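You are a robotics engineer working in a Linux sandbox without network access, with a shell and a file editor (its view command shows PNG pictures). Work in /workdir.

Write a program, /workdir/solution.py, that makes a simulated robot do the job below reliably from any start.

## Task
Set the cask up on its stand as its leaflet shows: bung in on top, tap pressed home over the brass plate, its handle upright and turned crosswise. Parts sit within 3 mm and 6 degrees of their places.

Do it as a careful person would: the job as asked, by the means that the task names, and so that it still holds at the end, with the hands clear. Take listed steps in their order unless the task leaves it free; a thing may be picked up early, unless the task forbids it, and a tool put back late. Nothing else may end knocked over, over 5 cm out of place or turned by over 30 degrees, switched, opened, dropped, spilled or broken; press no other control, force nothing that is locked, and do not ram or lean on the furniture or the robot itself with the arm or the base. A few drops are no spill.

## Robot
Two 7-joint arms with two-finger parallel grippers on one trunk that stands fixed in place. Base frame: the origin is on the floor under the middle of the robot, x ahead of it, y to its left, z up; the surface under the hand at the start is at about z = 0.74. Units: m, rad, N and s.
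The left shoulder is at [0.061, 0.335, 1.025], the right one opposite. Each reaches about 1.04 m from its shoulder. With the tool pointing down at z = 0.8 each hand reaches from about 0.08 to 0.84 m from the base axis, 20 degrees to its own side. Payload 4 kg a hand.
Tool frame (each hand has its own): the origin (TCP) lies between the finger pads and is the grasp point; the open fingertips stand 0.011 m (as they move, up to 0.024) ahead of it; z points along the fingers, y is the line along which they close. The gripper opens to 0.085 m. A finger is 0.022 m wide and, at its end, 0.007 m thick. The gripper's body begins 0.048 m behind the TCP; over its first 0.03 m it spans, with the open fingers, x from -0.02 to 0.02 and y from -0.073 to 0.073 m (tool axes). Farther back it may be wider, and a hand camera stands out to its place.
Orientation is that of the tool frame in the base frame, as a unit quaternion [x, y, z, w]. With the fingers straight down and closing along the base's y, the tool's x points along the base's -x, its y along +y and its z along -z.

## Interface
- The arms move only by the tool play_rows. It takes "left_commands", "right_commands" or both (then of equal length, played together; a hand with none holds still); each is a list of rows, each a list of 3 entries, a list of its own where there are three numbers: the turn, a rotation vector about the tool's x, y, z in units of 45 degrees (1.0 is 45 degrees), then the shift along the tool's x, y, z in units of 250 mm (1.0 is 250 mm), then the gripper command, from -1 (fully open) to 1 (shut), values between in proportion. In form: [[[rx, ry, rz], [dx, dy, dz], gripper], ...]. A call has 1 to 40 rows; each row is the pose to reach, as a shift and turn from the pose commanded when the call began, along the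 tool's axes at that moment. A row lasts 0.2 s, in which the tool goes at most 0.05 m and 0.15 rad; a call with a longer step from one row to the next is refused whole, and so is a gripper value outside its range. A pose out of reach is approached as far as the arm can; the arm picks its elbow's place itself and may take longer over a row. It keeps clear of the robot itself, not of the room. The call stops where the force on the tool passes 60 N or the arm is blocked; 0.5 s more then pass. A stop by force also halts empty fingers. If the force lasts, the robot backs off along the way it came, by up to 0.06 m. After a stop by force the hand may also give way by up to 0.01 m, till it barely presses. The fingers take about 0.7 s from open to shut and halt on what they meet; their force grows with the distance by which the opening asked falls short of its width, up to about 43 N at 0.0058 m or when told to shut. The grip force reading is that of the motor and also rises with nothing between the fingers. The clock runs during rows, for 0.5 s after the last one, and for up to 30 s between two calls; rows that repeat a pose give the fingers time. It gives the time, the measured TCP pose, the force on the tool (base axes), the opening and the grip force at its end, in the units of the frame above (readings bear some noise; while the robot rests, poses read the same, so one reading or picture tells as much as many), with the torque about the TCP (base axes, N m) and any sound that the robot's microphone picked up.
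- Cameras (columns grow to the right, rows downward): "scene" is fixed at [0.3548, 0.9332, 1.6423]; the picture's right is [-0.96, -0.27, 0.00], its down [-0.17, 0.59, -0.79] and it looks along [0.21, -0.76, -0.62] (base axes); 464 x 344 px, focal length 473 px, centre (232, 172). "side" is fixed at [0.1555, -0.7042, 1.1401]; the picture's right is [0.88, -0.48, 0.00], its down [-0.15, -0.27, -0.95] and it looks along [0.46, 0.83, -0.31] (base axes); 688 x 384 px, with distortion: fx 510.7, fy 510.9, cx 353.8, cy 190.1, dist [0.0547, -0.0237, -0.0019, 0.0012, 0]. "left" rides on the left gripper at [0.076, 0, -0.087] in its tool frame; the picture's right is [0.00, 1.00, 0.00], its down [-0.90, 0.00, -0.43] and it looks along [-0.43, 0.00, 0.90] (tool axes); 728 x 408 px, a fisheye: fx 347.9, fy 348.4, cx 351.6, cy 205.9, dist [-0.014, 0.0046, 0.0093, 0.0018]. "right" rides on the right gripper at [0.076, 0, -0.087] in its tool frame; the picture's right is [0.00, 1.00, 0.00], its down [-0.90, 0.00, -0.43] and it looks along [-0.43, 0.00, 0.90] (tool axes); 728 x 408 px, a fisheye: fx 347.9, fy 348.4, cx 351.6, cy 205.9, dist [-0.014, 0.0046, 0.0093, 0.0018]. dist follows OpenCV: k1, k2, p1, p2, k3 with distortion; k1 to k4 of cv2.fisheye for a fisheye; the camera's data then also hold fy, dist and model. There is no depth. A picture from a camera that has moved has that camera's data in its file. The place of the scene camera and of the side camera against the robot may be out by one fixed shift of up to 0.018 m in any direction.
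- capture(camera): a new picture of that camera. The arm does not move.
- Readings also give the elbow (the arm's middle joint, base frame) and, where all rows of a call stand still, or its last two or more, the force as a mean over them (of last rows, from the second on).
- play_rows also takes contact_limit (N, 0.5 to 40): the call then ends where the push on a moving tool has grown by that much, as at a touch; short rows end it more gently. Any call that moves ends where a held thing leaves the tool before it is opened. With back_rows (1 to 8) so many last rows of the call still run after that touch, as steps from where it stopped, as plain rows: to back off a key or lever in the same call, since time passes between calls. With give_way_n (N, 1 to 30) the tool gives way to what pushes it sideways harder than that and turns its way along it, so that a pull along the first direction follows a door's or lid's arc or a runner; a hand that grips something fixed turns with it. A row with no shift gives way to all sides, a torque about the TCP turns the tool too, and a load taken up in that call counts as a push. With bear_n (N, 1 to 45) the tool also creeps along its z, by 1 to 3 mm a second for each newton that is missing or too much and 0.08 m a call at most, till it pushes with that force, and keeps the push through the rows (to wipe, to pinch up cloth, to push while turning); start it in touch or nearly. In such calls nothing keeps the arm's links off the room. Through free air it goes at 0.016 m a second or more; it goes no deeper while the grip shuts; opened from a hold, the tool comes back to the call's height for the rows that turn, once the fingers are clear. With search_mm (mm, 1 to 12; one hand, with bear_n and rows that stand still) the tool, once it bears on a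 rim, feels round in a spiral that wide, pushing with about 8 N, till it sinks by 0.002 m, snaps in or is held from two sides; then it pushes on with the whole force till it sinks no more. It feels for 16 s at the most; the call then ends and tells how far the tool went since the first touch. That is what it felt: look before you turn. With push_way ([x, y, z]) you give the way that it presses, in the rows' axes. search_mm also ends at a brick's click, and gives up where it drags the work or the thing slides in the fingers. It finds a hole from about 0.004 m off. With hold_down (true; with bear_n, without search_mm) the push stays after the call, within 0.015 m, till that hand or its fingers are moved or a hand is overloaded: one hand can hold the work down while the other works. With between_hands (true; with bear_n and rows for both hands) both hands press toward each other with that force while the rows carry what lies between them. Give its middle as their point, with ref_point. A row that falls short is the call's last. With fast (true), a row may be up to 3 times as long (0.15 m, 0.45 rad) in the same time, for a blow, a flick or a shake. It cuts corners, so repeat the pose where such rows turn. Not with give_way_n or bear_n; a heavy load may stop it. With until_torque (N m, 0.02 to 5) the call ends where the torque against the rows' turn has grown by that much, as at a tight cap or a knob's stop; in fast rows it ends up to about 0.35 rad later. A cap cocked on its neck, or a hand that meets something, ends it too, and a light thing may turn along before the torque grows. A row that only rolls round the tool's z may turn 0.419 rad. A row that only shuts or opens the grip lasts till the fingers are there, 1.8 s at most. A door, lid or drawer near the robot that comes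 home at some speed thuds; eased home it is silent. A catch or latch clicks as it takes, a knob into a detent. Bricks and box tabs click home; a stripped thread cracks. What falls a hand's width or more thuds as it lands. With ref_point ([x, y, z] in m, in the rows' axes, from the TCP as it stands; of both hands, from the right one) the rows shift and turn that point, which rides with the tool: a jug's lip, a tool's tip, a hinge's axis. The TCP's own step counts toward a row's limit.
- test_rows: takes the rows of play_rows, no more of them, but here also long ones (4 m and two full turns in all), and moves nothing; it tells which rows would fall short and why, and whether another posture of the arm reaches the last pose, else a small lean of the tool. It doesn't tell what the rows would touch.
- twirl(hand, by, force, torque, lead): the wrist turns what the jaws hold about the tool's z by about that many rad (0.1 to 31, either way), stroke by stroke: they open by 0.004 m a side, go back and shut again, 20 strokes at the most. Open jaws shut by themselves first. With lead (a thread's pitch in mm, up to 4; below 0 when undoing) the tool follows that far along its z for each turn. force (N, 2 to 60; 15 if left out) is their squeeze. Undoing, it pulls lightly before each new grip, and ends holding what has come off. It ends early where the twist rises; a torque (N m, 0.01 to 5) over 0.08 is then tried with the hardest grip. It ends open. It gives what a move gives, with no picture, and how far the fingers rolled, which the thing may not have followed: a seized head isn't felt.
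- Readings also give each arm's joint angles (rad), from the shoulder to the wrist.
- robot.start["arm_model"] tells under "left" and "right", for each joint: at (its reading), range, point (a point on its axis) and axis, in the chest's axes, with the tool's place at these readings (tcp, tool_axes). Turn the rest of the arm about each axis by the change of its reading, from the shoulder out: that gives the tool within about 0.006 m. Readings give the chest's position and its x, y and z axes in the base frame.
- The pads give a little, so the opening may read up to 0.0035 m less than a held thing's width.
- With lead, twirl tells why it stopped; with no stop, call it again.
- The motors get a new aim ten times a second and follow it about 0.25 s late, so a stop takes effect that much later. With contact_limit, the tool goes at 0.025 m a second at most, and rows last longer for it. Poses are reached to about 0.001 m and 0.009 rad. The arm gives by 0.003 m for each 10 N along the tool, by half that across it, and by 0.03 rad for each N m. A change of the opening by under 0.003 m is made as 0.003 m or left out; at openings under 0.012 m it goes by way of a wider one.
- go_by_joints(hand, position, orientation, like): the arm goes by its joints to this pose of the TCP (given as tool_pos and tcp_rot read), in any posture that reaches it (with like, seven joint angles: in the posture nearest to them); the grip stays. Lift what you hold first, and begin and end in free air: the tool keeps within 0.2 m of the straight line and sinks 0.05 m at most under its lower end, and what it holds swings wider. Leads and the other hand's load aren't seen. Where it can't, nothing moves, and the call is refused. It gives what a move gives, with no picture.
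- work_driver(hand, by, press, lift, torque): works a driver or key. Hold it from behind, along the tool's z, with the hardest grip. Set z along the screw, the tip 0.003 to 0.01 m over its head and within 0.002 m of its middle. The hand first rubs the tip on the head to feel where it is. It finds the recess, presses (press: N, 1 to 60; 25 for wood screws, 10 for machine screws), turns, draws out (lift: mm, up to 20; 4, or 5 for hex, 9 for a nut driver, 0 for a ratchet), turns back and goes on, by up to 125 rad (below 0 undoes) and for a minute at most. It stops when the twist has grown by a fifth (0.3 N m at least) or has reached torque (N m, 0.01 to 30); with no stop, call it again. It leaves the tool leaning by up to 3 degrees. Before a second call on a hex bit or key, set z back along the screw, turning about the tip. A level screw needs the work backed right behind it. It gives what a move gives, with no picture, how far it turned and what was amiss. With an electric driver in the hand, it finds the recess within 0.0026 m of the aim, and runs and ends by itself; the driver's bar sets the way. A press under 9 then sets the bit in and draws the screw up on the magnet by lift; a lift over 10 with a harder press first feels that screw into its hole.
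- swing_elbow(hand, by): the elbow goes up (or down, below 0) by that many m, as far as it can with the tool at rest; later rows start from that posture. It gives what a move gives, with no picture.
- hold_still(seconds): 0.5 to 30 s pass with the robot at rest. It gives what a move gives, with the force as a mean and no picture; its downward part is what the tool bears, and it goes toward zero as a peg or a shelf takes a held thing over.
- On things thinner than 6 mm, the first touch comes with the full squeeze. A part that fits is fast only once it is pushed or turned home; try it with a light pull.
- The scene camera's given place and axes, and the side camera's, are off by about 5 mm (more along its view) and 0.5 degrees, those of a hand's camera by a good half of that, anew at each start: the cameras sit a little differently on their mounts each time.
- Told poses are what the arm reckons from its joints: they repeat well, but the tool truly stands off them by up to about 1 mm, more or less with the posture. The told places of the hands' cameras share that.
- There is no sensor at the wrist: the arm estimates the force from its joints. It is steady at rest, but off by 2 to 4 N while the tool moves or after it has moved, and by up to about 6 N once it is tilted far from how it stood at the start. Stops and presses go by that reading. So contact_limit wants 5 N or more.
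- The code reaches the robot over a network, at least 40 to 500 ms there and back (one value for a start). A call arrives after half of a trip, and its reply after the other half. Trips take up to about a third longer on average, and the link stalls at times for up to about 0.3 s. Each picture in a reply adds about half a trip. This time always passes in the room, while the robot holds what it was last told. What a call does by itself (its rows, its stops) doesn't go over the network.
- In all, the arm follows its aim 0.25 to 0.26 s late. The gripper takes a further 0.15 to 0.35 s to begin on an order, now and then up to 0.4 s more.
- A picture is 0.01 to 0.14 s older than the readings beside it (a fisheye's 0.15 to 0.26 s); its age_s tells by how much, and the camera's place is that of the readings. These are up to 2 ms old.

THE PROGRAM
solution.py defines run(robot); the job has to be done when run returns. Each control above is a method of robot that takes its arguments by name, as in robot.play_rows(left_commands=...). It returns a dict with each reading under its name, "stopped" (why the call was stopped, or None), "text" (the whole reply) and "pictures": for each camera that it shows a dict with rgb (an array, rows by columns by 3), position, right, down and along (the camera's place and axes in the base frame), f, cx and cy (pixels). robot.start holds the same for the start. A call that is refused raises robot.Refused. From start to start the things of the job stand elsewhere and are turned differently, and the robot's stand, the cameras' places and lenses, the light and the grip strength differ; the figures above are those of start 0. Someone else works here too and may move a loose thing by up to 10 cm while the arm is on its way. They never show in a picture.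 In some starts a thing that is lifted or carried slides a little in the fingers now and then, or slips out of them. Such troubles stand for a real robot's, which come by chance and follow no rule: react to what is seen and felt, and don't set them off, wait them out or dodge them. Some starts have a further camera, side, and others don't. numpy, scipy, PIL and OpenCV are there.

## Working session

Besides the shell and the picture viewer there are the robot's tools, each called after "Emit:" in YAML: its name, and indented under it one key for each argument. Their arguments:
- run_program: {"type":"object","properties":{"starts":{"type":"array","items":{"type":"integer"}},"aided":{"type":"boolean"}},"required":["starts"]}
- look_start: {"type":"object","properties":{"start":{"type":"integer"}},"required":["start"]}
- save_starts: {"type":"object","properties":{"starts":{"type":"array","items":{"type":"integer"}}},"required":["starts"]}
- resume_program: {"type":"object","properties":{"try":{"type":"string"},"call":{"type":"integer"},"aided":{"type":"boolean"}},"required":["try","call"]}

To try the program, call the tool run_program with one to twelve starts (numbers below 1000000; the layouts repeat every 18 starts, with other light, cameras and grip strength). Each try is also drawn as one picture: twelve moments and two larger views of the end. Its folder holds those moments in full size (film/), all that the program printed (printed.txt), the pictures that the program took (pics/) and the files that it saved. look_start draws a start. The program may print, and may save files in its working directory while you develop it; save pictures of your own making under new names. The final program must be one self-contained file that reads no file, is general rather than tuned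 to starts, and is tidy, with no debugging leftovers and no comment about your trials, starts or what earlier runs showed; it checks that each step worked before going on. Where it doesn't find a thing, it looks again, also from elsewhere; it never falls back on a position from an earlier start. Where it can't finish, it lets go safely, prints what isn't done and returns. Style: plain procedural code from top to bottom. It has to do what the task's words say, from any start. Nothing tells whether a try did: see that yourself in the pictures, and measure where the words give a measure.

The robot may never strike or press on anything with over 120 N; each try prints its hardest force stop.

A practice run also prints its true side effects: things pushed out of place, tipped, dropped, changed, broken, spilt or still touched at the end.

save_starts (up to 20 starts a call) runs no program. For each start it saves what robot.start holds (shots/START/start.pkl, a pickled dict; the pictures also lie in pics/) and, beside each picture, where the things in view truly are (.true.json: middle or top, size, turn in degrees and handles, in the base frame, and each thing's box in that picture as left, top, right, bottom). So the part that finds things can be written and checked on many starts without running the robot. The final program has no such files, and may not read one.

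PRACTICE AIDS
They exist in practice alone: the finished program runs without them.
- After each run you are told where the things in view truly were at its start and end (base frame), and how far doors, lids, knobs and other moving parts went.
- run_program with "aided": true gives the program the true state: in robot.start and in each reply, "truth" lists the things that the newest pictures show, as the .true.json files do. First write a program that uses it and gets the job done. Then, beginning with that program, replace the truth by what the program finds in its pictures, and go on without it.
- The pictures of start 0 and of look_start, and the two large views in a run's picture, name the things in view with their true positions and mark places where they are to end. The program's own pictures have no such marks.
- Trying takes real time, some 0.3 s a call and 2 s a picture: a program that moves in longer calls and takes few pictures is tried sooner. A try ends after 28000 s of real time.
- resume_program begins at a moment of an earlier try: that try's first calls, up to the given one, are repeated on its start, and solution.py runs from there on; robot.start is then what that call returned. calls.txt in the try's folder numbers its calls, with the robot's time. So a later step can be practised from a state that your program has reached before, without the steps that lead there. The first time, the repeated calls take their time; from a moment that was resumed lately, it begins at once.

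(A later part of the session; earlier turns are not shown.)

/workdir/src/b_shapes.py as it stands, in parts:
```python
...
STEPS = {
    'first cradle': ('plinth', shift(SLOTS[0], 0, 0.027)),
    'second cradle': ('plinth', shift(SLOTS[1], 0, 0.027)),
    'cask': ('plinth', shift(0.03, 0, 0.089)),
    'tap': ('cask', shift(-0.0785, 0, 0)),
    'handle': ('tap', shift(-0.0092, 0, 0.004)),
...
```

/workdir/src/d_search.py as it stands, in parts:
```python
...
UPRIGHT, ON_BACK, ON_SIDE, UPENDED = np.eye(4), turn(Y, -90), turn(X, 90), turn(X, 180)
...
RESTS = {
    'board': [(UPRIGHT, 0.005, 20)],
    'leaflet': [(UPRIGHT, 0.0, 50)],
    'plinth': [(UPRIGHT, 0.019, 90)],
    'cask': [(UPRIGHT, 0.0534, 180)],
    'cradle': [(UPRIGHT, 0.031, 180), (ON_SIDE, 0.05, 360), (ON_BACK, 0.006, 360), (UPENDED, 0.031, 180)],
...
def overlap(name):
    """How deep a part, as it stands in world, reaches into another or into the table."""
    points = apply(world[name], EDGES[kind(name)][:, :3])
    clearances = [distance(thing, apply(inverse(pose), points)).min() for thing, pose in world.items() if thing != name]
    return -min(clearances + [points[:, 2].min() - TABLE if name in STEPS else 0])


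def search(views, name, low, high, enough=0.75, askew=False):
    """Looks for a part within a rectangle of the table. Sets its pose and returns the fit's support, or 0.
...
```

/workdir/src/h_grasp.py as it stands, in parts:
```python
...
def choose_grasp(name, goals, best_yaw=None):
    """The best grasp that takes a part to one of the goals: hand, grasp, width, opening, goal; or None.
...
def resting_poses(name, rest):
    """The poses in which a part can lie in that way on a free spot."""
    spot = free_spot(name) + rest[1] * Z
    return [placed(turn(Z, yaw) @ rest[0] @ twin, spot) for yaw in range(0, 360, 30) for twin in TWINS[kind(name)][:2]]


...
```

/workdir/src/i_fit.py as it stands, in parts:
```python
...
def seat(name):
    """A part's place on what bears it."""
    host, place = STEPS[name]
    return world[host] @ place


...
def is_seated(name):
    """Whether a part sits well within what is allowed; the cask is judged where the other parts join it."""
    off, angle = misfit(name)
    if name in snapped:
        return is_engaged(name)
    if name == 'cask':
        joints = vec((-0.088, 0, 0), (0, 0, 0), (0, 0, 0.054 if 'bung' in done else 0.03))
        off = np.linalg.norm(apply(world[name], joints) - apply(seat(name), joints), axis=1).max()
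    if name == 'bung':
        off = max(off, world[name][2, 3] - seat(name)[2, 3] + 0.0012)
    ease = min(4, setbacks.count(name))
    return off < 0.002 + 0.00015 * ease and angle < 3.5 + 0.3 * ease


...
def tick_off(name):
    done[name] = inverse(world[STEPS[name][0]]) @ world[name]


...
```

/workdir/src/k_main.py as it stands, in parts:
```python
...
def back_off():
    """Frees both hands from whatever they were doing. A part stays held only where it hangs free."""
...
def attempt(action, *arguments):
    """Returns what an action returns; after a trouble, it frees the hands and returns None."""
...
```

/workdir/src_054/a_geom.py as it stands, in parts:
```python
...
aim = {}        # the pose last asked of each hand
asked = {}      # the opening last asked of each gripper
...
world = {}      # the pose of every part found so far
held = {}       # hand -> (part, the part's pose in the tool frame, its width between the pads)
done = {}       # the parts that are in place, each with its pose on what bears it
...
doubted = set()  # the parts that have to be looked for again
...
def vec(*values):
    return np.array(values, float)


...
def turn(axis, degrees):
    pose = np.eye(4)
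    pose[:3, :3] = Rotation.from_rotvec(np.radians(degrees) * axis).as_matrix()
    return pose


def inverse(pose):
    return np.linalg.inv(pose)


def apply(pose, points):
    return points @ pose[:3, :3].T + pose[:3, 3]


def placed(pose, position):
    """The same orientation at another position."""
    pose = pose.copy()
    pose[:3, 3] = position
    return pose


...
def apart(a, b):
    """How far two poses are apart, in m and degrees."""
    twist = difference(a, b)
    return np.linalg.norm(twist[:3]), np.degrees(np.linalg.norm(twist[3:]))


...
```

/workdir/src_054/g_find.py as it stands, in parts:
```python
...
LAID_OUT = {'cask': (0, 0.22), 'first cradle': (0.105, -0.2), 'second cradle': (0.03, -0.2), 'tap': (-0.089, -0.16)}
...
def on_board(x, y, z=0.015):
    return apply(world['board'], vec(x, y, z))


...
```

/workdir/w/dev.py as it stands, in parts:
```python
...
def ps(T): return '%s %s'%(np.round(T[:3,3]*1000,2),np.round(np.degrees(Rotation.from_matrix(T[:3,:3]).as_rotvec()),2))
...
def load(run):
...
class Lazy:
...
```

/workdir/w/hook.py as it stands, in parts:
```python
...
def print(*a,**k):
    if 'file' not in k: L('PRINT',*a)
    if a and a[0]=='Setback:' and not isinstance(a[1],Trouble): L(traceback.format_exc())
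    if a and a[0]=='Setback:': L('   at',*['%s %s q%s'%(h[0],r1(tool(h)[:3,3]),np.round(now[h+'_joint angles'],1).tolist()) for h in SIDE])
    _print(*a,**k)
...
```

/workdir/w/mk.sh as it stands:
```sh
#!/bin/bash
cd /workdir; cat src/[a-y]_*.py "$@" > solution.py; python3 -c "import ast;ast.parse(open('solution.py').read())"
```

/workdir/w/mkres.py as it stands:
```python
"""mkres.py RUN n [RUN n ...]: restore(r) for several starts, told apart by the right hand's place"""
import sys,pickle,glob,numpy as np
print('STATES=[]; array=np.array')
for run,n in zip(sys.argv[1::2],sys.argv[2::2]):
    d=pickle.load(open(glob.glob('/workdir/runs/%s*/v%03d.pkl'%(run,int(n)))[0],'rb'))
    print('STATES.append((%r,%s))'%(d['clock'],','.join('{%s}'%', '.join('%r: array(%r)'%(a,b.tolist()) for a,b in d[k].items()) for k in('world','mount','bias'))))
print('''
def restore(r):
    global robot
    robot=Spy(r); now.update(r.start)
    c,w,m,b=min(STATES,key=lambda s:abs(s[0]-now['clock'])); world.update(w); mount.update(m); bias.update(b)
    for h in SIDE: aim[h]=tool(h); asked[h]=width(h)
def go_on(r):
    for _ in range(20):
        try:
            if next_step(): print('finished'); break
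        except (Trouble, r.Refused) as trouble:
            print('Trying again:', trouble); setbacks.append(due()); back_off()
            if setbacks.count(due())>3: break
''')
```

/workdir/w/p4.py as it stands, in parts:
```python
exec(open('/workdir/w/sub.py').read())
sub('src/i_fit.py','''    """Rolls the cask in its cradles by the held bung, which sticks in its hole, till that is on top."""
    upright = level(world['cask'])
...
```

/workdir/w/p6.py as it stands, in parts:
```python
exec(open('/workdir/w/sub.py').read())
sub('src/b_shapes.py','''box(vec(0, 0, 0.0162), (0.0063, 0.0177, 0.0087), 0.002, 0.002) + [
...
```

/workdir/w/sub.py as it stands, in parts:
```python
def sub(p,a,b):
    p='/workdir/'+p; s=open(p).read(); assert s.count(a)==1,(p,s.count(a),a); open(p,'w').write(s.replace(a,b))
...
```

```bash
cd /workdir; cat > w/p7.py <<'EOF'
exec(open('/workdir/w/sub.py').read())
sub('src/i_fit.py','''        joints = vec((-0.088, 0, 0), (0, 0, 0), (0, 0, 0.054 if 'bung' in done else 0.03))
        off = np.linalg.norm(apply(world[name], joints) - apply(seat(name), joints), axis=1).max()
''','''        joints = vec((-0.088, 0, 0), (0, 0, 0), (0, 0, 0.03))
        off = np.linalg.norm(apply(world[name], joints) - apply(seat(name), joints), axis=1).max()
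    if name == 'cask' and 'bung' in done:
        off = max(off, apart(world['bung'], seat(name) @ STEPS['bung'][1])[0] - 0.0002)
''')
EOF
python3 w/p7.py; cat > w/t43.py <<'EOF'
exec(open('/workdir/w/dev.py').read())
reachable=lambda h,p,m=0:True
route=lambda h,a,b:[]
aim.update(left=np.eye(4),right=np.eye(4))
rng=np.random.default_rng(int(sys.argv[1])); res=[]
runs=sorted(glob.glob('/workdir/runs/059_*'))
for trial in range(int(sys.argv[2])):
    run=runs[rng.integers(len(runs))].split('/')[-1]; R=Lazy(run)
    world.clear(); done.clear(); held.clear(); world.update(R[12]['world'])
    name=('first cradle','second cradle')[rng.integers(2)]
    if name[0]=='s': world['first cradle']=seat('first cradle'); done['first cradle']=1
    x0=LAID_OUT[name][0]
    for _ in range(200):
        s=rng.choice([-1,1]); p=on_board(x0+s*(0.045+abs(rng.normal(0,0.015))),-0.2+rng.normal(0,0.02)); p[2]=0.756
        world[name]=placed(turn(Z,rng.normal(0,15)+(0 if s<0 else 180)+180*(rng.random()<0.15))@ON_BACK,p)
        if overlap(name)<0.0005: break
    else: continue
    t=time.time(); how=None
    for j,rest in enumerate(RESTS['cradle']):
        pl=choose_grasp(name,resting_poses(name,rest))
        if pl: how='aside%d w%.0f'%(j,pl[2]*1000); break
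    if not how:
        near=[n for n in STEPS if n not in done and n not in(name,'cask') and np.linalg.norm(world[n][:3,3]-p)<0.1]
        for n in near: world.pop(n)
        pl=choose_grasp(name,resting_poses(name,RESTS['cradle'][1])); how='after clearing' if pl else None
    res.append(how)
    if not how: print('NONE',run,name,ps(inverse(world['board'])@world[name]),'%.0fs'%(time.time()-t),flush=True)
from collections import Counter
print(Counter(res))
EOF
timeout 560 sh -c 'python3 w/t43.py 1 30 & python3 w/t43.py 2 30; wait'
```

```text
Counter({'aside1 w62': 23, 'aside1 w40': 4, 'aside2 w62': 3})
Counter({'aside1 w62': 24, 'aside1 w40': 5, 'after clearing': 1})
```

```bash
cd /workdir; python3 w/mkres.py 059_start73 19 > w/res.py; cat >> w/res.py <<'EOF'
def run(r):
    restore(r)
    tick_off('first cradle'); doubted.add('second cradle'); asked['right']=0
    back_off()
    for _ in range(25):
        attempt(next_step)
        if len(setbacks)>10 or 'second cradle' in done: break
    print(len(done),setbacks)
EOF
w/mk.sh w/hook.py w/res.py
```

```text
(no output)
```

Emit:
resume_program:
  try: "059_start73"
  call: 119
  aided: true

```text
start 73: the program ran to its end; ended at 439 s after 137 calls; force stops 0; side effects: none; picture: runs/060_start73/film.png
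truly, at the start (base frame, m): cask cradle middle [0.489, -0.2, 0.781], turned -90.0 degrees; cask cradle middle [0.564, -0.2, 0.781], turned -90.0 degrees; small oak cask middle [0.459, 0.22, 0.803], turned -90.0 degrees; tap handle middle [0.478, -0.32, 0.775], turned -168.0 degrees; wooden bung middle [0.472, -0.116, 0.765], turned -151.0 degrees; wooden cask tap middle [0.37, -0.16, 0.761], turned -90.0 degrees; cask plinth middle [0.459, 0.0, 0.759], turned -90.0 degrees; cask work board middle [0.459, 0.0, 0.756], turned -90.0 degrees; cask leaflet middle [0.775, 0.044, 0.873], turned -82.0 degrees
truly, at the end (base frame, m): cask cradle middle [0.449, 0.001, 0.786], turned 90.0 degrees; cask cradle middle [0.529, 0.001, 0.786], turned -90.0 degrees; small oak cask middle [0.459, 0.22, 0.803], turned -90.0 degrees; tap handle middle [0.478, -0.32, 0.775], turned -168.0 degrees; wooden bung middle [0.463, -0.092, 0.766], turned -160.0 degrees; wooden cask tap middle [0.337, -0.102, 0.761], turned -94.0 degrees; cask plinth middle [0.459, 0.001, 0.759], turned -90.0 degrees; cask work board middle [0.459, 0.0, 0.756], turned -90.0 degrees; cask leaflet middle [0.775, 0.044, 0.873], turned -82.0 degrees; sealed tea tin middle [0.504, 0.745, 0.751], turned -90.0 degrees; chocolate carton middle [0.384, 0.745, 0.75], turned -90.0 degrees
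Setback: the tap is not where it was
Setback: the bung is not where it was
2 ['second cradle', 'second cradle', 'second cradle', 'second cradle', 'second cradle']
```

```bash
cd /workdir; r=$(ls -d runs/* | tail -1); echo $r; grep -v "reach \|   at " $r/log.txt | cut -c1-170 | head -80
```

```text
runs/060_start73
210   search second cradle: 0.00 (3 views, 2s)
210   refit second cradle v[0, 1, 2] False 0.22 d [0.0, 0.0, 0.0] [0.0, 0.0, 0.0] err [49.8, -19.3, 25.2] tilt 90
210   search second cradle: 0.94 (3 views, 5s)
210 plan second cradle 0s none
210 plan second cradle 0s none
210 plan second cradle 4s none
210 plan second cradle 7s none
210 plan second cradle 0s none
210 plan tap 9s right open 38 hold [-18.0, -0.0, 18.7] pick yaw -180 [-0.2, -0.1] goal yaw -150 [-0.0, 0.0]
234   refit tap v[3] True 0.97 d [-0.9, 0.2, 0.1] [-0.0, 0.0, 0.2] err [-0.5, -0.9, 0.2] tilt 90
234   refit second cradle v[3] True 0.98 d [-0.6, 0.3, 0.2] [-0.1, 0.0, 0.1] err [-0.5, -1.0, 0.3] tilt 90
237   refit tap v[3, 4] False 0.49 d [0.0, 0.0, 0.0] [0.0, 0.0, 0.0] err [-0.5, -0.9, 0.2] tilt 90
237 PRINT Setback: the tap is not where it was
244   joints right [-0.1, 0.2, -0.1, 1.6, 0.0, 1.4, 1.9]
263   search tap: 0.00 (3 views, 0s)
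263   refit tap v[5, 6, 7] False 0.00 d [0.0, 0.0, 0.0] [0.0, 0.0, 0.0] err [32.5, -58.9, 0.2] tilt 90
263   search tap: 0.97 (3 views, 8s)
263 plan second cradle 0s none
263 plan second cradle 0s none
263 plan second cradle 4s none
263 plan second cradle 8s right open 78 hold [15.7, 37.5, -0.0] pick yaw -90 [-0.0, -0.1] goal yaw -150 [0.0, 0.0]
284   refit second cradle v[8] True 1.00 d [-0.3, -0.8, -0.4] [-0.2, -0.2, -0.1] err [-0.2, -2.1, -0.2] tilt 90
284   refit tap v[8] True 0.94 d [-0.1, -0.7, -0.1] [-0.1, -0.1, 0.1] err [-0.3, -2.2, 0.1] tilt 90
284   refit bung v[8] False 0.15 d [0.0, 0.0, 0.0] [0.0, 0.0, 0.0] err [9.3, -25.3, -1.0] tilt 90
284 PRINT Setback: the bung is not where it was
306   search bung: 0.88 (3 views, 2s)
306 plan second cradle 0s none
306 plan second cradle 0s none
306 plan second cradle 6s right open 78 hold [17.3, 46.3, -0.0] pick yaw -90 [-30.2, -0.4] goal yaw -150 [30.0, -52.0]
318   refit second cradle v[12] True 0.98 d [0.6, -0.5, 0.5] [-0.1, -0.2, 0.0] err [0.4, -2.6, 0.3] tilt 90
318   refit tap v[12] True 0.97 d [-0.2, -0.6, -0.1] [-0.1, -0.0, 0.2] err [-0.4, -2.0, 0.1] tilt 90
318   refit handle v[12] True 0.97 d [0.6, 0.7, -0.1] [0.0, -0.0, 0.4] err [0.5, -0.5, 0.3] tilt 0
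318   refit bung v[12] True 0.91 d [0.8, -1.1, 0.2] [0.0, 0.0, -0.1] err [0.8, -2.8, 0.3] tilt 90
321   refit second cradle v[12, 13] True 0.96 d [-0.2, 1.0, 0.7] [0.2, 0.2, 0.0] err [0.2, -1.6, 1.0] tilt 90
336   grip v[14] 0.98 0s w 61.9 d [-0.0, -1.0, 2.3] [0.1, 3.3, 0.2] err [-1.0, 0.1, -1.9] tilt 90
345   advance right gone 6.2 of 12.0 lag [-1.1, -0.4, -5.2] F [-1.5, 1.9, 8.7] moved [1.1, 0.7, -6.2]
351   refit second cradle v[15] True 0.99 d [-0.7, -0.4, -0.3] [0.1, -0.3, 0.1] err [-2.2, -0.8, -0.5] tilt 90
357   joints right [0.3, 0.2, 0.4, 1.6, 3.1, -1.4, -1.1]
372 plan second cradle 1s right open 28 hold [-0.0, 8.1, 12.7] pick yaw -60 [-38.8, -22.8] goal yaw -90 [44.9, -0.0]
378   refit second cradle v[16] True 1.00 d [3.0, -2.0, 0.9] [1.3, 0.9, -0.2] err [0.7, -2.8, 0.4] tilt 90
378   refit handle v[16] True 0.83 d [0.3, 0.2, -0.1] [-0.1, -0.0, 0.6] err [0.2, -1.0, 0.3] tilt 0
381   refit second cradle v[16, 17] True 1.00 d [-0.1, 0.0, 0.2] [-0.0, 0.1, 0.2] err [0.6, -2.8, 0.6] tilt 90
394   refit plinth v[18] True 1.00 d [-1.7, -0.4, -1.5] [-0.0, 0.1, 0.1] err [-1.2, -2.4, -1.9] tilt 0
394   grip v[18] 0.80 0s w 12.0 d [-0.2, -0.6, -0.0] [0.1, -0.1, -0.2] err [-0.8, -0.2, -4.3] tilt 2
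406   refit plinth v[18, 19] True 0.99 d [0.0, 0.2, -0.3] [-0.0, -0.2, -0.1] err [-1.2, -2.3, -2.2] tilt 0
408   refit plinth v[20] True 1.00 d [1.8, 0.8, 1.9] [0.0, 0.0, -0.0] err [0.6, -1.5, -0.3] tilt 0
408   grip v[19, 20] 0.98 0s w 12.0 d [-0.9, -0.0, 1.9] [-0.1, 2.3, -0.1] err [-1.3, -2.4, -2.8] tilt 2
420   advance right gone 16.6 of 22.0 lag [-0.5, 0.3, -6.0] F [-1.7, -2.7, 12.7] moved [0.7, -0.9, -16.6]
426   joints left [0.1, 0.2, 0.4, 1.6, -0.1, 1.4, 2.3]
438   refit plinth v[21, 22] True 0.99 d [-0.4, 0.2, -0.2] [0.0, 0.0, -0.2] err [-1.6, -2.1, -2.4] tilt 0
438   refit second cradle v[21, 22] True 0.91 d [0.4, 0.8, -0.9] [-0.0, 0.4, 0.0] err [-1.3, -1.2, -3.4] tilt 0
438 SEATED second cradle B [459, 1] y-90 | 
438 MISFIT second cradle 0.9 mm 0.4 deg [0.4, 0.8, 0.0]
438 PRINT 2 ['second cradle', 'second cradle', 'second cradle', 'second cradle', 'second cradle']
```

```bash
cd /workdir; cat > w/t44.py <<'EOF'
import glob,re,pickle,numpy as np
for run in sorted(glob.glob('/workdir/runs/05[0-9]_*')):
    L=open(run+'/log.txt').read().split('\n'); name=None
    for i,l in enumerate(L):
        m=re.match(r'\d+ plan (.*?) \d+s (right|left)',l)
        if m: name=m[1]; t0=int(l.split()[0])
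        if 'PRINT Setback' in l and 'held thing left' in l and name:
            t=int(l.split()[0]); at=re.search(r'%s \[(.*?)\]'%('r' if 'right arm' in l else 'l'),L[i+1])[1]
            z=float(at.split(',')[2]); out=''
            for f in sorted(glob.glob(run+'/v*.pkl')):
                d=pickle.load(open(f,'rb'))
                if d['clock']<t: w=d['world']; continue
                T=[x for x in d['truth'] or [] if x['name'].split()[-1]==name.split()[-1] and not(name.endswith('cradle') and (abs(x['centre'][2]-0.786)<0.001 or name[0]=='f' and np.linalg.norm(x['centre']-w['second cradle'][:3,3])<0.005))]
                if T:
                    x=T[0]; out='moved %s z %.0f tilt %s'%(np.round((x['centre']-w[name][:3,3])[:2]*1000),x['centre'][2]*1000,x['tilt']); break
            print(run[-11:],name,re.search(r'row \d+',l)[0],'hand z %.0f'%z,out)
EOF
python3 w/t44.py
```

```text
050_start28 handle row 18 hand z 1009 moved [  0. 156.] z 758 tilt 80
050_start28 handle row 30 hand z 1060 moved [  353. -1354.] z 6 tilt 90
050_start30 second cradle row 4 hand z 829 moved [-1.  0.] z 781 tilt 0
050_start34 second cradle row 10 hand z 906 moved [-46.  81.] z 790 tilt 11
051_start28 bung row 3 hand z 832 moved [ 32. 480.] z 766 tilt 74
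051_start37 second cradle row 4 hand z 830 moved [-0.  1.] z 781 tilt 0
051_start39 handle row 9 hand z 937 moved [ 18. 198.] z 756 tilt 90
051_start39 bung row 15 hand z 1013 moved [ -6. 206.] z 765 tilt 0
051_start42 handle row 9 hand z 957 moved [ 54. 114.] z 775 tilt 0
051_start43 first cradle row 4 hand z 829 moved [1. 0.] z 781 tilt 0
051_start45 tap row 12 hand z 946 moved [26. 75.] z 761 tilt 90
051_start46 bung row 3 hand z 803 moved [ 0. -0.] z 765 tilt 0
054_start46 bung row 24 hand z 1016 moved [114. 227.] z 766 tilt 90
054_start49 second cradle row 4 hand z 829 moved [1. 1.] z 781 tilt 0
054_start51 second cradle row 4 hand z 829 moved [-0. -1.] z 781 tilt 0
054_start53 bung row 8 hand z 922 moved [-41.  79.] z 765 tilt 180
054_start53 bung row 5 hand z 890 moved [  8. -15.] z 765 tilt 180
054_start54 second cradle row 4 hand z 829 moved [-1.  1.] z 781 tilt 0
054_start54 handle row 24 hand z 1008 moved [  79. -240.] z 754 tilt 100
054_start62 first cradle row 4 hand z 829 moved [-0.  2.] z 781 tilt 0
056_start58 bung row 9 hand z 946 moved [37. 79.] z 765 tilt 0
059_start70 bung row 4 hand z 906 moved [ 3. -1.] z 765 tilt 0
059_start73 second cradle row 5 hand z 876 moved [-50.  19.] z 756 tilt 90
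059_start74 second cradle row 4 hand z 829 moved [0. 1.] z 781 tilt 0
059_start76 first cradle row 4 hand z 829 moved [-1. -3.] z 781 tilt 0
059_start76 second cradle row 4 hand z 829 moved [-1. -1.] z 781 tilt 0
059_start79 first cradle row 4 hand z 829 moved [-1.  1.] z 781 tilt 0
059_start79 first cradle row 4 hand z 829 moved [-0.  1.] z 781 tilt 0
059_start80 first cradle row 7 hand z 888 moved [-26.  48.] z 781 tilt 0
059_start80 second cradle row 4 hand z 829 moved [ 0. -1.] z 781 tilt 0
```

```bash
cd /workdir; ls; wc -l src/*.py; cat w/mk.sh; ls runs | tail -5
```

```text
pics
runs
shots
solution.py
src
src_022
src_029
src_035
src_049
src_051
src_054
start0
w
  100 src/a_geom.py
  230 src/b_shapes.py
  158 src/c_vision.py
  207 src/d_search.py
  182 src/e_motion.py
  131 src/f_room.py
  121 src/g_find.py
  274 src/h_grasp.py
  365 src/i_fit.py
  152 src/j_cask.py
  127 src/k_main.py
 2047 total
#!/bin/bash
cd /workdir; cat src/[a-y]_*.py "$@" > solution.py; python3 -c "import ast;ast.parse(open('solution.py').read())"
059_start77
059_start78
059_start79
059_start80
060_start73
```

```bash
cd /workdir; cat src/a_geom.py src/b_shapes.py src/c_vision.py
```

```text
"""Sets the counter cask up as its leaflet shows: cradles, cask, tap, handle, bung.

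Every part is found in the hand cameras' pictures by fitting its outline. Poses are 4 x 4
matrices in the base frame; a part's own frame has its origin in the middle of its box and
its axes as they lie in the finished assembly (x from the tap toward the far head, z up).
"""
from contextlib import suppress
from functools import cache
import heapq
from itertools import product

import cv2
import numpy as np
from scipy.linalg import block_diag
from scipy.spatial.transform import Rotation

X, Y, Z = np.eye(3)
TABLE = 0.74
WIDE = 0.085
SIDE = {'right': -1, 'left': 1}
POSTURE = np.array([-0.53, 0.25, -0.52, 1.55, 0.12, 1.36, 1.92])    # the joint angles of an arm that waits

robot = None    # the robot's interface
now = {}        # its latest readings
aim = {}        # the pose last asked of each hand
asked = {}      # the opening last asked of each gripper
bias = {}       # the shift that makes each arm's readings agree with the right arm's
mount = {}      # the correction of each hand camera's told place
world = {}      # the pose of every part found so far
held = {}       # hand -> (part, the part's pose in the tool frame, its width between the pads)
done = {}       # the parts that are in place, each with its pose on what bears it
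snapped = set()  # the parts that were heard to snap home
doubted = set()  # the parts that have to be looked for again
setbacks = []   # for each trouble or detour, the step that was due
chance = np.random.default_rng(0)


# ---------------------------------------------------------------- poses

def vec(*values):
    return np.array(values, float)


def unit(v):
    return v / (np.linalg.norm(v, axis=-1, keepdims=True) + 1e-12)


def shift(*offset):
    pose = np.eye(4)
    pose[:3, 3] = np.ravel(offset)
    return pose


def turn(axis, degrees):
    pose = np.eye(4)
    pose[:3, :3] = Rotation.from_rotvec(np.radians(degrees) * axis).as_matrix()
    return pose


def inverse(pose):
    return np.linalg.inv(pose)


def apply(pose, points):
    return points @ pose[:3, :3].T + pose[:3, 3]


def placed(pose, position):
    """The same orientation at another position."""
    pose = pose.copy()
    pose[:3, 3] = position
    return pose


def nudged(pose, twist):
    """The pose shifted by twist[:3] and turned about its origin by twist[3:] (base axes)."""
    pose = pose.copy()
    pose[:3, :3] = Rotation.from_rotvec(twist[3:]).as_matrix() @ pose[:3, :3]
    pose[:3, 3] += twist[:3]
    return pose


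def difference(a, b):
    """The twist that takes pose a to pose b."""
    return np.r_[b[:3, 3] - a[:3, 3], Rotation.from_matrix(b[:3, :3] @ a[:3, :3].T).as_rotvec()]


def apart(a, b):
    """How far two poses are apart, in m and degrees."""
    twist = difference(a, b)
    return np.linalg.norm(twist[:3]), np.degrees(np.linalg.norm(twist[3:]))


def heading(pose):
    return np.degrees(np.arctan2(pose[1, 0], pose[0, 0]))


DOWN = turn(Y, 180)


# ---------------------------------------------------------------- the parts' shapes

SLOTS = (0.07, -0.01)
# the leaflet's steps: each part, what it goes into and its place there
STEPS = {
    'first cradle': ('plinth', shift(SLOTS[0], 0, 0.027)),
    'second cradle': ('plinth', shift(SLOTS[1], 0, 0.027)),
    'cask': ('plinth', shift(0.03, 0, 0.089)),
    'tap': ('cask', shift(-0.0785, 0, 0)),
    'handle': ('tap', shift(-0.0092, 0, 0.004)),
    'bung': ('cask', shift(0, 0, 0.054)),
}
# which way a part goes in, and how far
ENTRY = {'cradle': (-Z, 0.013), 'tap': (X, 0.019), 'handle': (-Z, 0.032), 'bung': (-Z, 0.015)}
PRESSED = ('tap', 'bung')
# the turns that leave a part looking the same
TWINS = {'cradle': [np.eye(4), turn(Z, 180)], 'cask': [np.eye(4)], 'tap': [np.eye(4), turn(X, 180)],
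         'handle': [np.eye(4), turn(Z, 180)], 'bung': [turn(Z, a) for a in range(0, 360, 45)]}
ARC_RADIUS, ARC_MIDDLE = 0.054, 0.0617
# the holders and rails that are fixed on the board: middle and half sizes
FIXTURES = ([((-0.085, -0.23, 0.016), (0.013, 0.013, 0.011)), ((-0.085, -0.3, 0.01), (0.018, 0.018, 0.005))]
            + [((x, -0.2, 0.009), (0.0035, 0.025, 0.004)) for x in (0.0197, 0.0403, 0.0947, 0.1153)]
            + [((0, y, 0.008), (0.045, 0.004, 0.003)) for y in (0.19, 0.25)])


def belly(x):
    """The cask's radius along its axis."""
    return 0.055 - 0.0088 * (x / 0.075) ** 2


def straight(a, b, face1, face2, step, rounding=0.0):
    """Samples of an edge as rows: point, tangent, the two faces' normals, rounding."""
    count = max(2, int(np.linalg.norm(b - a) / step))
    points = a + np.outer((np.arange(count) + 0.7) / (count + 0.4), b - a)
    return np.c_[points, np.tile(np.r_[unit(b - a), face1, face2, rounding], (count, 1))]


def circle(middle, axis, radius, step, face1, face2=None, rounding=0.0):
    """Samples of a round edge. A face is given as (outward, along the axis)."""
    count = max(16, int(2 * np.pi * radius / step))
    angle = np.arange(count)[:, None] * 2 * np.pi / count
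    out = np.cos(angle) * Y + np.sin(angle) * np.cross(axis, Y)
    faces = [unit(f[0] * out + f[1] * axis) for f in (face1, face2 or face1)]
    return np.c_[middle + radius * out, np.cross(axis, out), faces[0], faces[1], np.full(count, rounding)]


def box(middle, half, step, rounding=0.0):
    half, edges = vec(*half) - rounding, []
    for along, first, second in ((X, Y, Z), (Y, Z, X), (Z, X, Y)):
        for a in (first, -first):
            for b in (second, -second):
                corner = middle + (a + b) * half
                edges.append(straight(corner - along * half, corner + along * half, a, b, step, rounding))
    return edges


def plinth_edges():
    edges = box(vec(0, 0, 0), (0.105, 0.07, 0.009), 0.008)
    edges.append(circle(vec(-0.076, 0, 0.0096), Z, 0.022, 0.004, (0, 1)))
    for x in SLOTS:
        corners = [vec(x + a * 0.0064, b * 0.0504, 0.009) for a, b in ((-1, -1), (1, -1), (1, 1), (-1, 1))]
        edges += [straight(corners[i - 1], corners[i], Z, Z, 0.004) for i in range(4)]
    return edges


def cradle_edges():
    horn = np.arccos((ARC_MIDDLE - 0.031) / ARC_RADIUS)
    arc = [(ARC_RADIUS * np.sin(a), ARC_MIDDLE - ARC_RADIUS * np.cos(a)) for a in np.linspace(horn, -horn, 13)]
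    profile = [vec(0, y, z) for y, z in [(-0.05, -0.031), (0.05, -0.031), (0.05, 0.031)] + arc + [(-0.05, 0.031)]]
    faces = [unit(np.cross(profile[i] - profile[i - 1], X)) for i in range(len(profile))]
    edges = []
    for i, corner in enumerate(profile):
        edges += [straight(profile[i - 1] + 0.006 * s, corner + 0.006 * s, faces[i], s, 0.004) for s in (X, -X)]
        following = faces[(i + 1) % len(faces)]
        if faces[i] @ following < 0.9:
            edges.append(straight(corner - 0.006 * X, corner + 0.006 * X, faces[i], following, 0.003))
    return edges


def cask_edges():
    edges = []
    for s in (1, -1):
        for x in (0.024, 0.034, 0.062, 0.074):
            edges.append(circle(s * x * X, X, belly(x), 0.006, (1, s * 3.1 * x)))
        edges.append(circle(s * 0.0745 * X, X, 0.0455, 0.006, (1, s * 0.2), (0, s), 0.0005))
        edges.append(circle(s * 0.075 * X, X, 0.0398, 0.008, (0, s)))
    hole = circle(vec(0, 0, 0), Z, 0.0103, 0.0012, (0, 1))
    hole[:, 2] = np.sqrt(belly(hole[:, 0]) ** 2 - hole[:, 1] ** 2) - 0.0002
    return edges + [hole, circle(-0.0684 * X, X, 0.007, 0.0012, (0, -1))]


def tap_edges():
    return box(vec(-0.0095, 0, 0), (0.0195, 0.011, 0.011), 0.003) + [
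        circle(vec(-0.0092, 0, s * 0.011), Z, 0.0052, 0.0015, (0, s)) for s in (1, -1)] + [
        circle(0.027 * X, X, 0.0051, 0.003, (1, 0), (0, 1), 0.0015)]


def handle_edges():
    return box(vec(0, 0, 0.0168), (0.0063, 0.0177, 0.0081), 0.002, 0.002) + [
        circle(-0.0222 * Z, Z, 0.0029, 0.002, (1, 0), (0, -1), 0.002)]


def bung_edges():
    return [circle(0.0128 * Z, Z, 0.014, 0.002, (1, 0), (0, 1), 0.002),
            circle(-0.0002 * Z, Z, 0.014, 0.002, (1, 0), (0, -1), 0.002),
            circle(-0.012 * Z, Z, 0.008, 0.002, (1, 0), (0, -1), 0.002)]


def board_edges():
    return [e for e in box(vec(0, 0, 0), (0.1643, 0.3843, 0.005), 0.015) if e[:, 2].min() > 0]


def leaflet_edges():
    corners = [vec(x, y, z) for x, y, z in ((0, -0.21, 0), (0, 0.21, 0), (0.1345, 0.21, 0.265), (0.1345, -0.21, 0.265))]
    return [straight(corners[i - 1], corners[i], Z, Z, 0.012) for i in range(4)]


def round_side(axis, stations, radius):
    """The side of a turned piece: its axis, stations along it, and the radius and slope at each."""
    radius = np.broadcast_to(radius, stations.shape)
    return axis, stations, radius, np.gradient(radius, stations)


STAVES = np.linspace(-0.072, 0.072, 25)
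SHAPES = {
    'board': (board_edges(), []),
    'leaflet': (leaflet_edges(), []),
    'plinth': (plinth_edges(), []),
    'cradle': (cradle_edges(), []),
    'cask': (cask_edges(), [round_side(X, STAVES, belly(STAVES))]),
    'tap': (tap_edges(), [round_side(X, np.linspace(0.012, 0.026, 6), 0.0066)]),
    'handle': (handle_edges(), [round_side(Z, np.linspace(-0.021, 0.005, 14), 0.0049)]),
    'bung': (bung_edges(), [round_side(Z, np.linspace(0.001, 0.012, 6), 0.016),
                            round_side(Z, np.linspace(-0.011, -0.004, 4), 0.01)]),
}
EDGES = {name: np.vstack(shape[0]) for name, shape in SHAPES.items()}
SIZE = {name: np.linalg.norm(edges[:, :3], axis=1).max() for name, edges in EDGES.items()}


def kind(name):
    return name.split()[-1]


def due():
    """The first step that is still to do."""
    return next((name for name in STEPS if name not in done), 'last check')


def box_distance(points, middle, half):
    q = np.abs(points - middle) - half
    return np.linalg.norm(np.maximum(q, 0), axis=-1) + np.minimum(q.max(-1), 0)


def rod_distance(points, axis, start, end, radius):
    along = points @ axis
    across = np.linalg.norm(points - along[..., None] * axis, axis=-1)
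    return box_distance(np.stack([along, across], -1), ((start + end) / 2, 0), ((end - start) / 2, radius))


def distance(name, points):
    """The signed distance from points in a part's own frame to its surface."""
    name = kind(name)
    if name == 'board':
        solids = FIXTURES + [((0, 0, -0.02), (0.1643, 0.3843, 0.025))]
        return np.min([box_distance(points, *solid) for solid in solids], 0)
    if name == 'leaflet':
        return np.maximum(box_distance(points, (0.1, 0, 0.13), (0.1, 0.21, 0.135)), points @ vec(-0.892, 0, 0.453))
    if name == 'plinth':
        return box_distance(points, 0, (0.105, 0.07, 0.009))
    if name == 'cradle':
        hollow = ARC_RADIUS - np.hypot(points[..., 1], points[..., 2] - ARC_MIDDLE)
        return np.maximum(box_distance(points, 0, (0.006, 0.05, 0.031)), hollow)
    if name == 'cask':
        length, across = np.abs(points[..., 0]), np.hypot(points[..., 1], points[..., 2])
        solid = np.maximum(length - 0.075, across - belly(np.minimum(length, 0.075)))
        return np.maximum(solid, np.minimum(length - 0.0684, 0.0398 - across))
    if name == 'tap':
        return np.minimum(box_distance(points, (-0.0095, 0, 0), (0.0195, 0.011, 0.011)),
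                          rod_distance(points, X, 0, 0.027, 0.0051) - 0.0015)
    if name == 'handle':
        return np.minimum(box_distance(points, (0, 0, 0.0162), (0.0043, 0.0157, 0.0067)) - 0.002,
                          rod_distance(points, Z, -0.0222, 0.01, 0.0027) - 0.002)
    return np.minimum(rod_distance(points, Z, -0.0002, 0.0128, 0.014) - 0.002,
                      rod_distance(points, Z, -0.012, 0, 0.008) - 0.002)


def outline(name, eye):
    """The edges of a part that show from eye (in its own frame): points and tangents."""
    edges = EDGES[kind(name)]
    sight = unit(eye - edges[:, :3])
    first, second = (sight * edges[:, 6:9]).sum(1), (sight * edges[:, 9:12]).sum(1)
    rounded = edges[:, 12] > 0
    shows = np.where(rounded, first * second < 0, np.maximum(first, second) > 0.12)
    edges, sight = edges[shows], sight[shows]
    out = unit(np.cross(edges[:, 3:6], sight))
    out *= np.sign((out * (edges[:, 6:9] + edges[:, 9:12])).sum(1, keepdims=True))
    points, tangents = [edges[:, :3] + edges[:, 12:] * out], [edges[:, 3:6]]
    for axis, stations, radius, slope in SHAPES[kind(name)][1]:
        radial = eye - (eye @ axis) * axis
        cosine = (radius + slope * (eye @ axis - stations)) / (np.linalg.norm(radial) + 1e-9)
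        grazes = np.abs(cosine) < 0.95
        for side in (1, -1):
            out = (np.outer(cosine[grazes], unit(radial))
                   + np.outer(side * np.sqrt(1 - cosine[grazes] ** 2), np.cross(axis, unit(radial))))
            points.append(np.outer(stations[grazes], axis) + radius[grazes, None] * out)
            tangents.append(unit(np.cross(out - np.outer(slope[grazes], axis), eye - points[-1])))
    points, tangents = np.vstack(points), np.vstack(tangents)
    rays = points[:, None] + unit(eye - points)[:, None] * np.geomspace(0.001, 0.08, 14)[:, None]
    free = distance(name, rays).min(1) > -0.0003
    return points[free], tangents[free]


def finger_reach(opening):
    """How far the fingertips stand ahead of the TCP."""
    return np.sqrt(0.0565 ** 2 - (opening / 2 - 0.005) ** 2) - 0.0315


def hand_boxes(opening):
    """Boxes (middle, half sizes) round a gripper, its wrist and its camera, in the tool frame."""
    tip, inner = finger_reach(opening), opening / 2
    boxes = [((0, 0, -0.064), (0.02, max(0.064, inner + 0.031), 0.016)),
             ((0, 0, -0.215), (0.047, 0.047, 0.137)),
             ((0.083, 0, -0.101), (0.024, 0.022, 0.024)),
             ((0.06, 0, -0.17), (0.035, 0.046, 0.025))]
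    for s in (1, -1):
        boxes += [((0, s * (inner + 0.004), tip - 0.019), (0.011, 0.004, 0.019)),
                  ((0, s * (inner + 0.011), tip - 0.026), (0.008, 0.004, 0.014)),
                  ((0, s * (inner + 0.011), tip - 0.054), (0.019, 0.012, 0.016)),
                  ((0, s * (inner + 0.028), tip - 0.06), (0.014, 0.008, 0.012))]
    return boxes
# ---------------------------------------------------------------- pictures

def make_view(hand, picture, hands):
    """A hand camera's picture with all that is needed to measure in it (hands: told pose and opening)."""
    told = np.eye(4)
    u, _, v = np.linalg.svd(np.stack([picture['right'], picture['down'], picture['along']], 1))
    told[:3, :3], told[:3, 3] = u @ v, picture['position']
    image = cv2.GaussianBlur(np.asarray(picture['rgb'], np.float32), (0, 0), 0.6)
    return {'hand': hand, 'told': told, 'hands': hands, 'image': image,
            'carried': {name: world[name] for name, _, _ in held.values()},
            'focal': vec(picture['f'], picture['fy']), 'centre': vec(picture['cx'], picture['cy']),
            'dist': vec(*picture['dist'])}


def camera(view):
    return shift(bias[view['hand']]) @ view['told'] @ mount[view['hand']]


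def project(view, points):
    local = apply(inverse(camera(view)), points)
    across = np.hypot(local[..., 0], local[..., 1]) + 1e-12
    angle = np.arctan2(across, local[..., 2])
    square, k = np.minimum(angle, 1.3) ** 2, view['dist']
    angle = angle * (1 + square * (k[0] + square * (k[1] + square * (k[2] + square * k[3]))))
    return local[..., :2] * (angle / across)[..., None] * view['focal'] + view['centre']


def in_frame(view, pixels):
    rows, columns = view['image'].shape[:2]
    return ((pixels > 3).all(-1) & (pixels < (columns - 4, rows - 4)).all(-1)
            & (np.linalg.norm((pixels - view['centre']) / view['focal'], axis=-1) < 1.02))


def behind_hand(view, hand, points):
    """Which points that hand hides."""
    pose, opening = view['hands'][hand]
    to_tool = inverse(shift(bias[hand]) @ pose)
    start = apply(to_tool, camera(view)[:3, 3])
    ways = apply(to_tool, points) - start + 1e-9
    boxes = np.delete(hand_boxes(opening), [1, 2, 3] if hand == view['hand'] else [], 0)
    reach = np.sort([(boxes[:, 0] + side * (boxes[:, 1] + 0.0005) - start) / ways[:, None] for side in (1, -1)], 0)
    enter, leave = reach[0].max(2), reach[1].min(2)
    return ((enter < leave) & (enter > 0) & (enter < 0.995)).any(1)


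def in_sight(view, points, name=None):
    """Which points are in the picture, hidden neither by a hand nor by another part."""
    eye = camera(view)[:3, 3]
    free = in_frame(view, project(view, points))
    for hand, (pose, _) in view['hands'].items():
        if np.linalg.norm(pose[:3, 3] - eye) < 0.35:
            free &= ~behind_hand(view, hand, points)
    ways = unit(eye - points)
    for thing, pose in {**world, **view['carried']}.items():
        size, along = SIZE[kind(thing)], np.maximum(0, ((pose[:3, 3] - points) * ways).sum(1))
        near = free & (np.linalg.norm(points + along[:, None] * ways - pose[:3, 3], axis=1) < size + 0.003)
        if thing != name and near.any():
            steps = np.geomspace(0.002, 0.05, 10)
            if size < 0.1:
                steps = np.maximum(0.002, along[near, None] + np.linspace(-1, 1, 21) * size)
            rays = apply(inverse(pose), points[near, None] + ways[near, None] * steps[..., None])
            free[near] = (distance(thing, rays) > np.minimum(0.001, 0.1 * steps - 0.0008)).all(1)
    return free


def visible_outline(view, name, pose):
    points, tangents = outline(name, apply(inverse(pose), camera(view)[:3, 3]))
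    points, tangents = apply(pose, points), tangents @ pose[:3, :3].T
    free = in_sight(view, points, name)
    return points[free], tangents[free]


def points_shown(views, name):
    """How many points of a part's outline the pictures should show."""
    return sum(len(visible_outline(view, name, world[name])[0]) for view in views)


def normals_at(view, points, tangents):
    pixels = project(view, points)
    along = unit(project(view, points + 0.0002 * tangents) - pixels)
    return pixels, along[:, ::-1] * (1, -1)


def match_edges(view, points, tangents, span):
    """For each point the offset (px, along its normal) of the best edge within span, and its strength."""
    pixels, normals = normals_at(view, points, tangents)
    offsets = np.arange(-span - 1.5, span + 1.6, 0.5)
    profile = 0
    for aside in (-1.5, 0, 1.5):
        line = (pixels + aside * normals[:, ::-1] * (1, -1))[:, None] + normals[:, None] * offsets[:, None]
        line = line.astype(np.float32)
        profile += cv2.remap(view['image'], line[..., 0], line[..., 1], cv2.INTER_CUBIC,
                             borderMode=cv2.BORDER_REPLICATE) / 3
    slope = np.linalg.norm(profile[:, 2:] - profile[:, :-2], axis=2)
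    contrast = slope / (profile[:, 1:-1].mean(2) + 40)
    middle = slope[:, 1:-1]
    peaks = (middle >= slope[:, :-2]) & (middle > slope[:, 2:])
    offsets = offsets[2:-2]
    merit = peaks * np.minimum(contrast[:, 1:-1], 0.25) * np.exp(-0.7 * (offsets / span) ** 2)
    best, row = merit.argmax(1), np.arange(len(points))
    before, at, after = slope[row, best], slope[row, best + 1], slope[row, best + 2]
    fine = np.clip(0.25 * (before - after) / np.minimum(before - 2 * at + after, -1e-6), -0.25, 0.25)
    strength = np.clip((contrast[row, best + 1] - 0.025) / 0.06, 0, 1) * peaks[row, best]
    return pixels, normals, offsets[best] + fine, strength


def fit(views, freedom, spans=(7, 5, 3, 2, 2), remount=None):
    """Moves parts in world till their outlines lie on the pictures' edges.

    freedom gives for each part a matrix whose columns are the twists by which it may be off.
    With remount, that hand's camera mount is corrected too. Returns for each part the share
    of its visible outline that lies on an edge.
    """
    names = list(freedom)
    sigma = block_diag(*freedom.values(), loose(4, 4, 0.4, 0.4))
    moved, support = np.zeros(len(sigma)), {}
    if remount:
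        moved[-6:] = np.linalg.solve(sigma[-6:, -6:], difference(np.eye(4), mount[remount]))
    for span in spans:
        rows, misses, weights = [], [], []
        hits = {name: [] for name in names}
        for view in views:
            eye = camera(view)
            for index, name in enumerate(names):
                points, tangents = visible_outline(view, name, world[name])
                if len(points) < 4:
                    continue
                pixels, normals, offset, strength = match_edges(view, points, tangents, span)
                pull = np.stack([((project(view, points + 1e-5 * a) - pixels) * normals).sum(1) / 1e-5
                                 for a in (X, Y, Z)], 1)
                row = np.zeros((len(points), len(sigma)))
                row[:, 6 * index:6 * index + 6] = np.c_[pull, np.cross(points - world[name][:3, 3], pull)]
                if view['hand'] == remount:
                    row[:, -6:] = -np.c_[pull @ eye[:3, :3], np.cross(points - eye[:3, 3], pull) @ eye[:3, :3]]
                rows.append(row @ sigma)
                misses.append(offset)
                weights.append(strength)
                hits[name].append(strength * (np.abs(offset) < 1.5))
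        support = {n: np.concatenate(h).sum() / max(20, sum(map(len, h))) if h else 0.0 for n, h in hits.items()}
        if not rows:
            break
        rows, misses, weights = np.vstack(rows), np.concatenate(misses), np.concatenate(weights)
        step = np.zeros(len(sigma))
        for scale in (span, span / 2, span / 3, span / 4):
            weighted = rows.T * weights / (1 + ((misses - rows @ step) / scale) ** 2) ** 2
            step = np.linalg.solve(weighted @ rows + np.eye(len(sigma)), weighted @ misses - moved)
        moved += step
        step = sigma @ step
        for index, name in enumerate(names):
            world[name] = nudged(world[name], step[6 * index:6 * index + 6])
        if remount:
            mount[remount] = nudged(mount[remount], step[-6:])
    return support


def loose(across, height, tilt, yaw):
    """How far a part may be off: across and up (mm), tilted and turned (degrees)."""
    return np.diag(np.r_[vec(across, across, height) / 1000, np.radians([tilt, tilt, yaw])])
```

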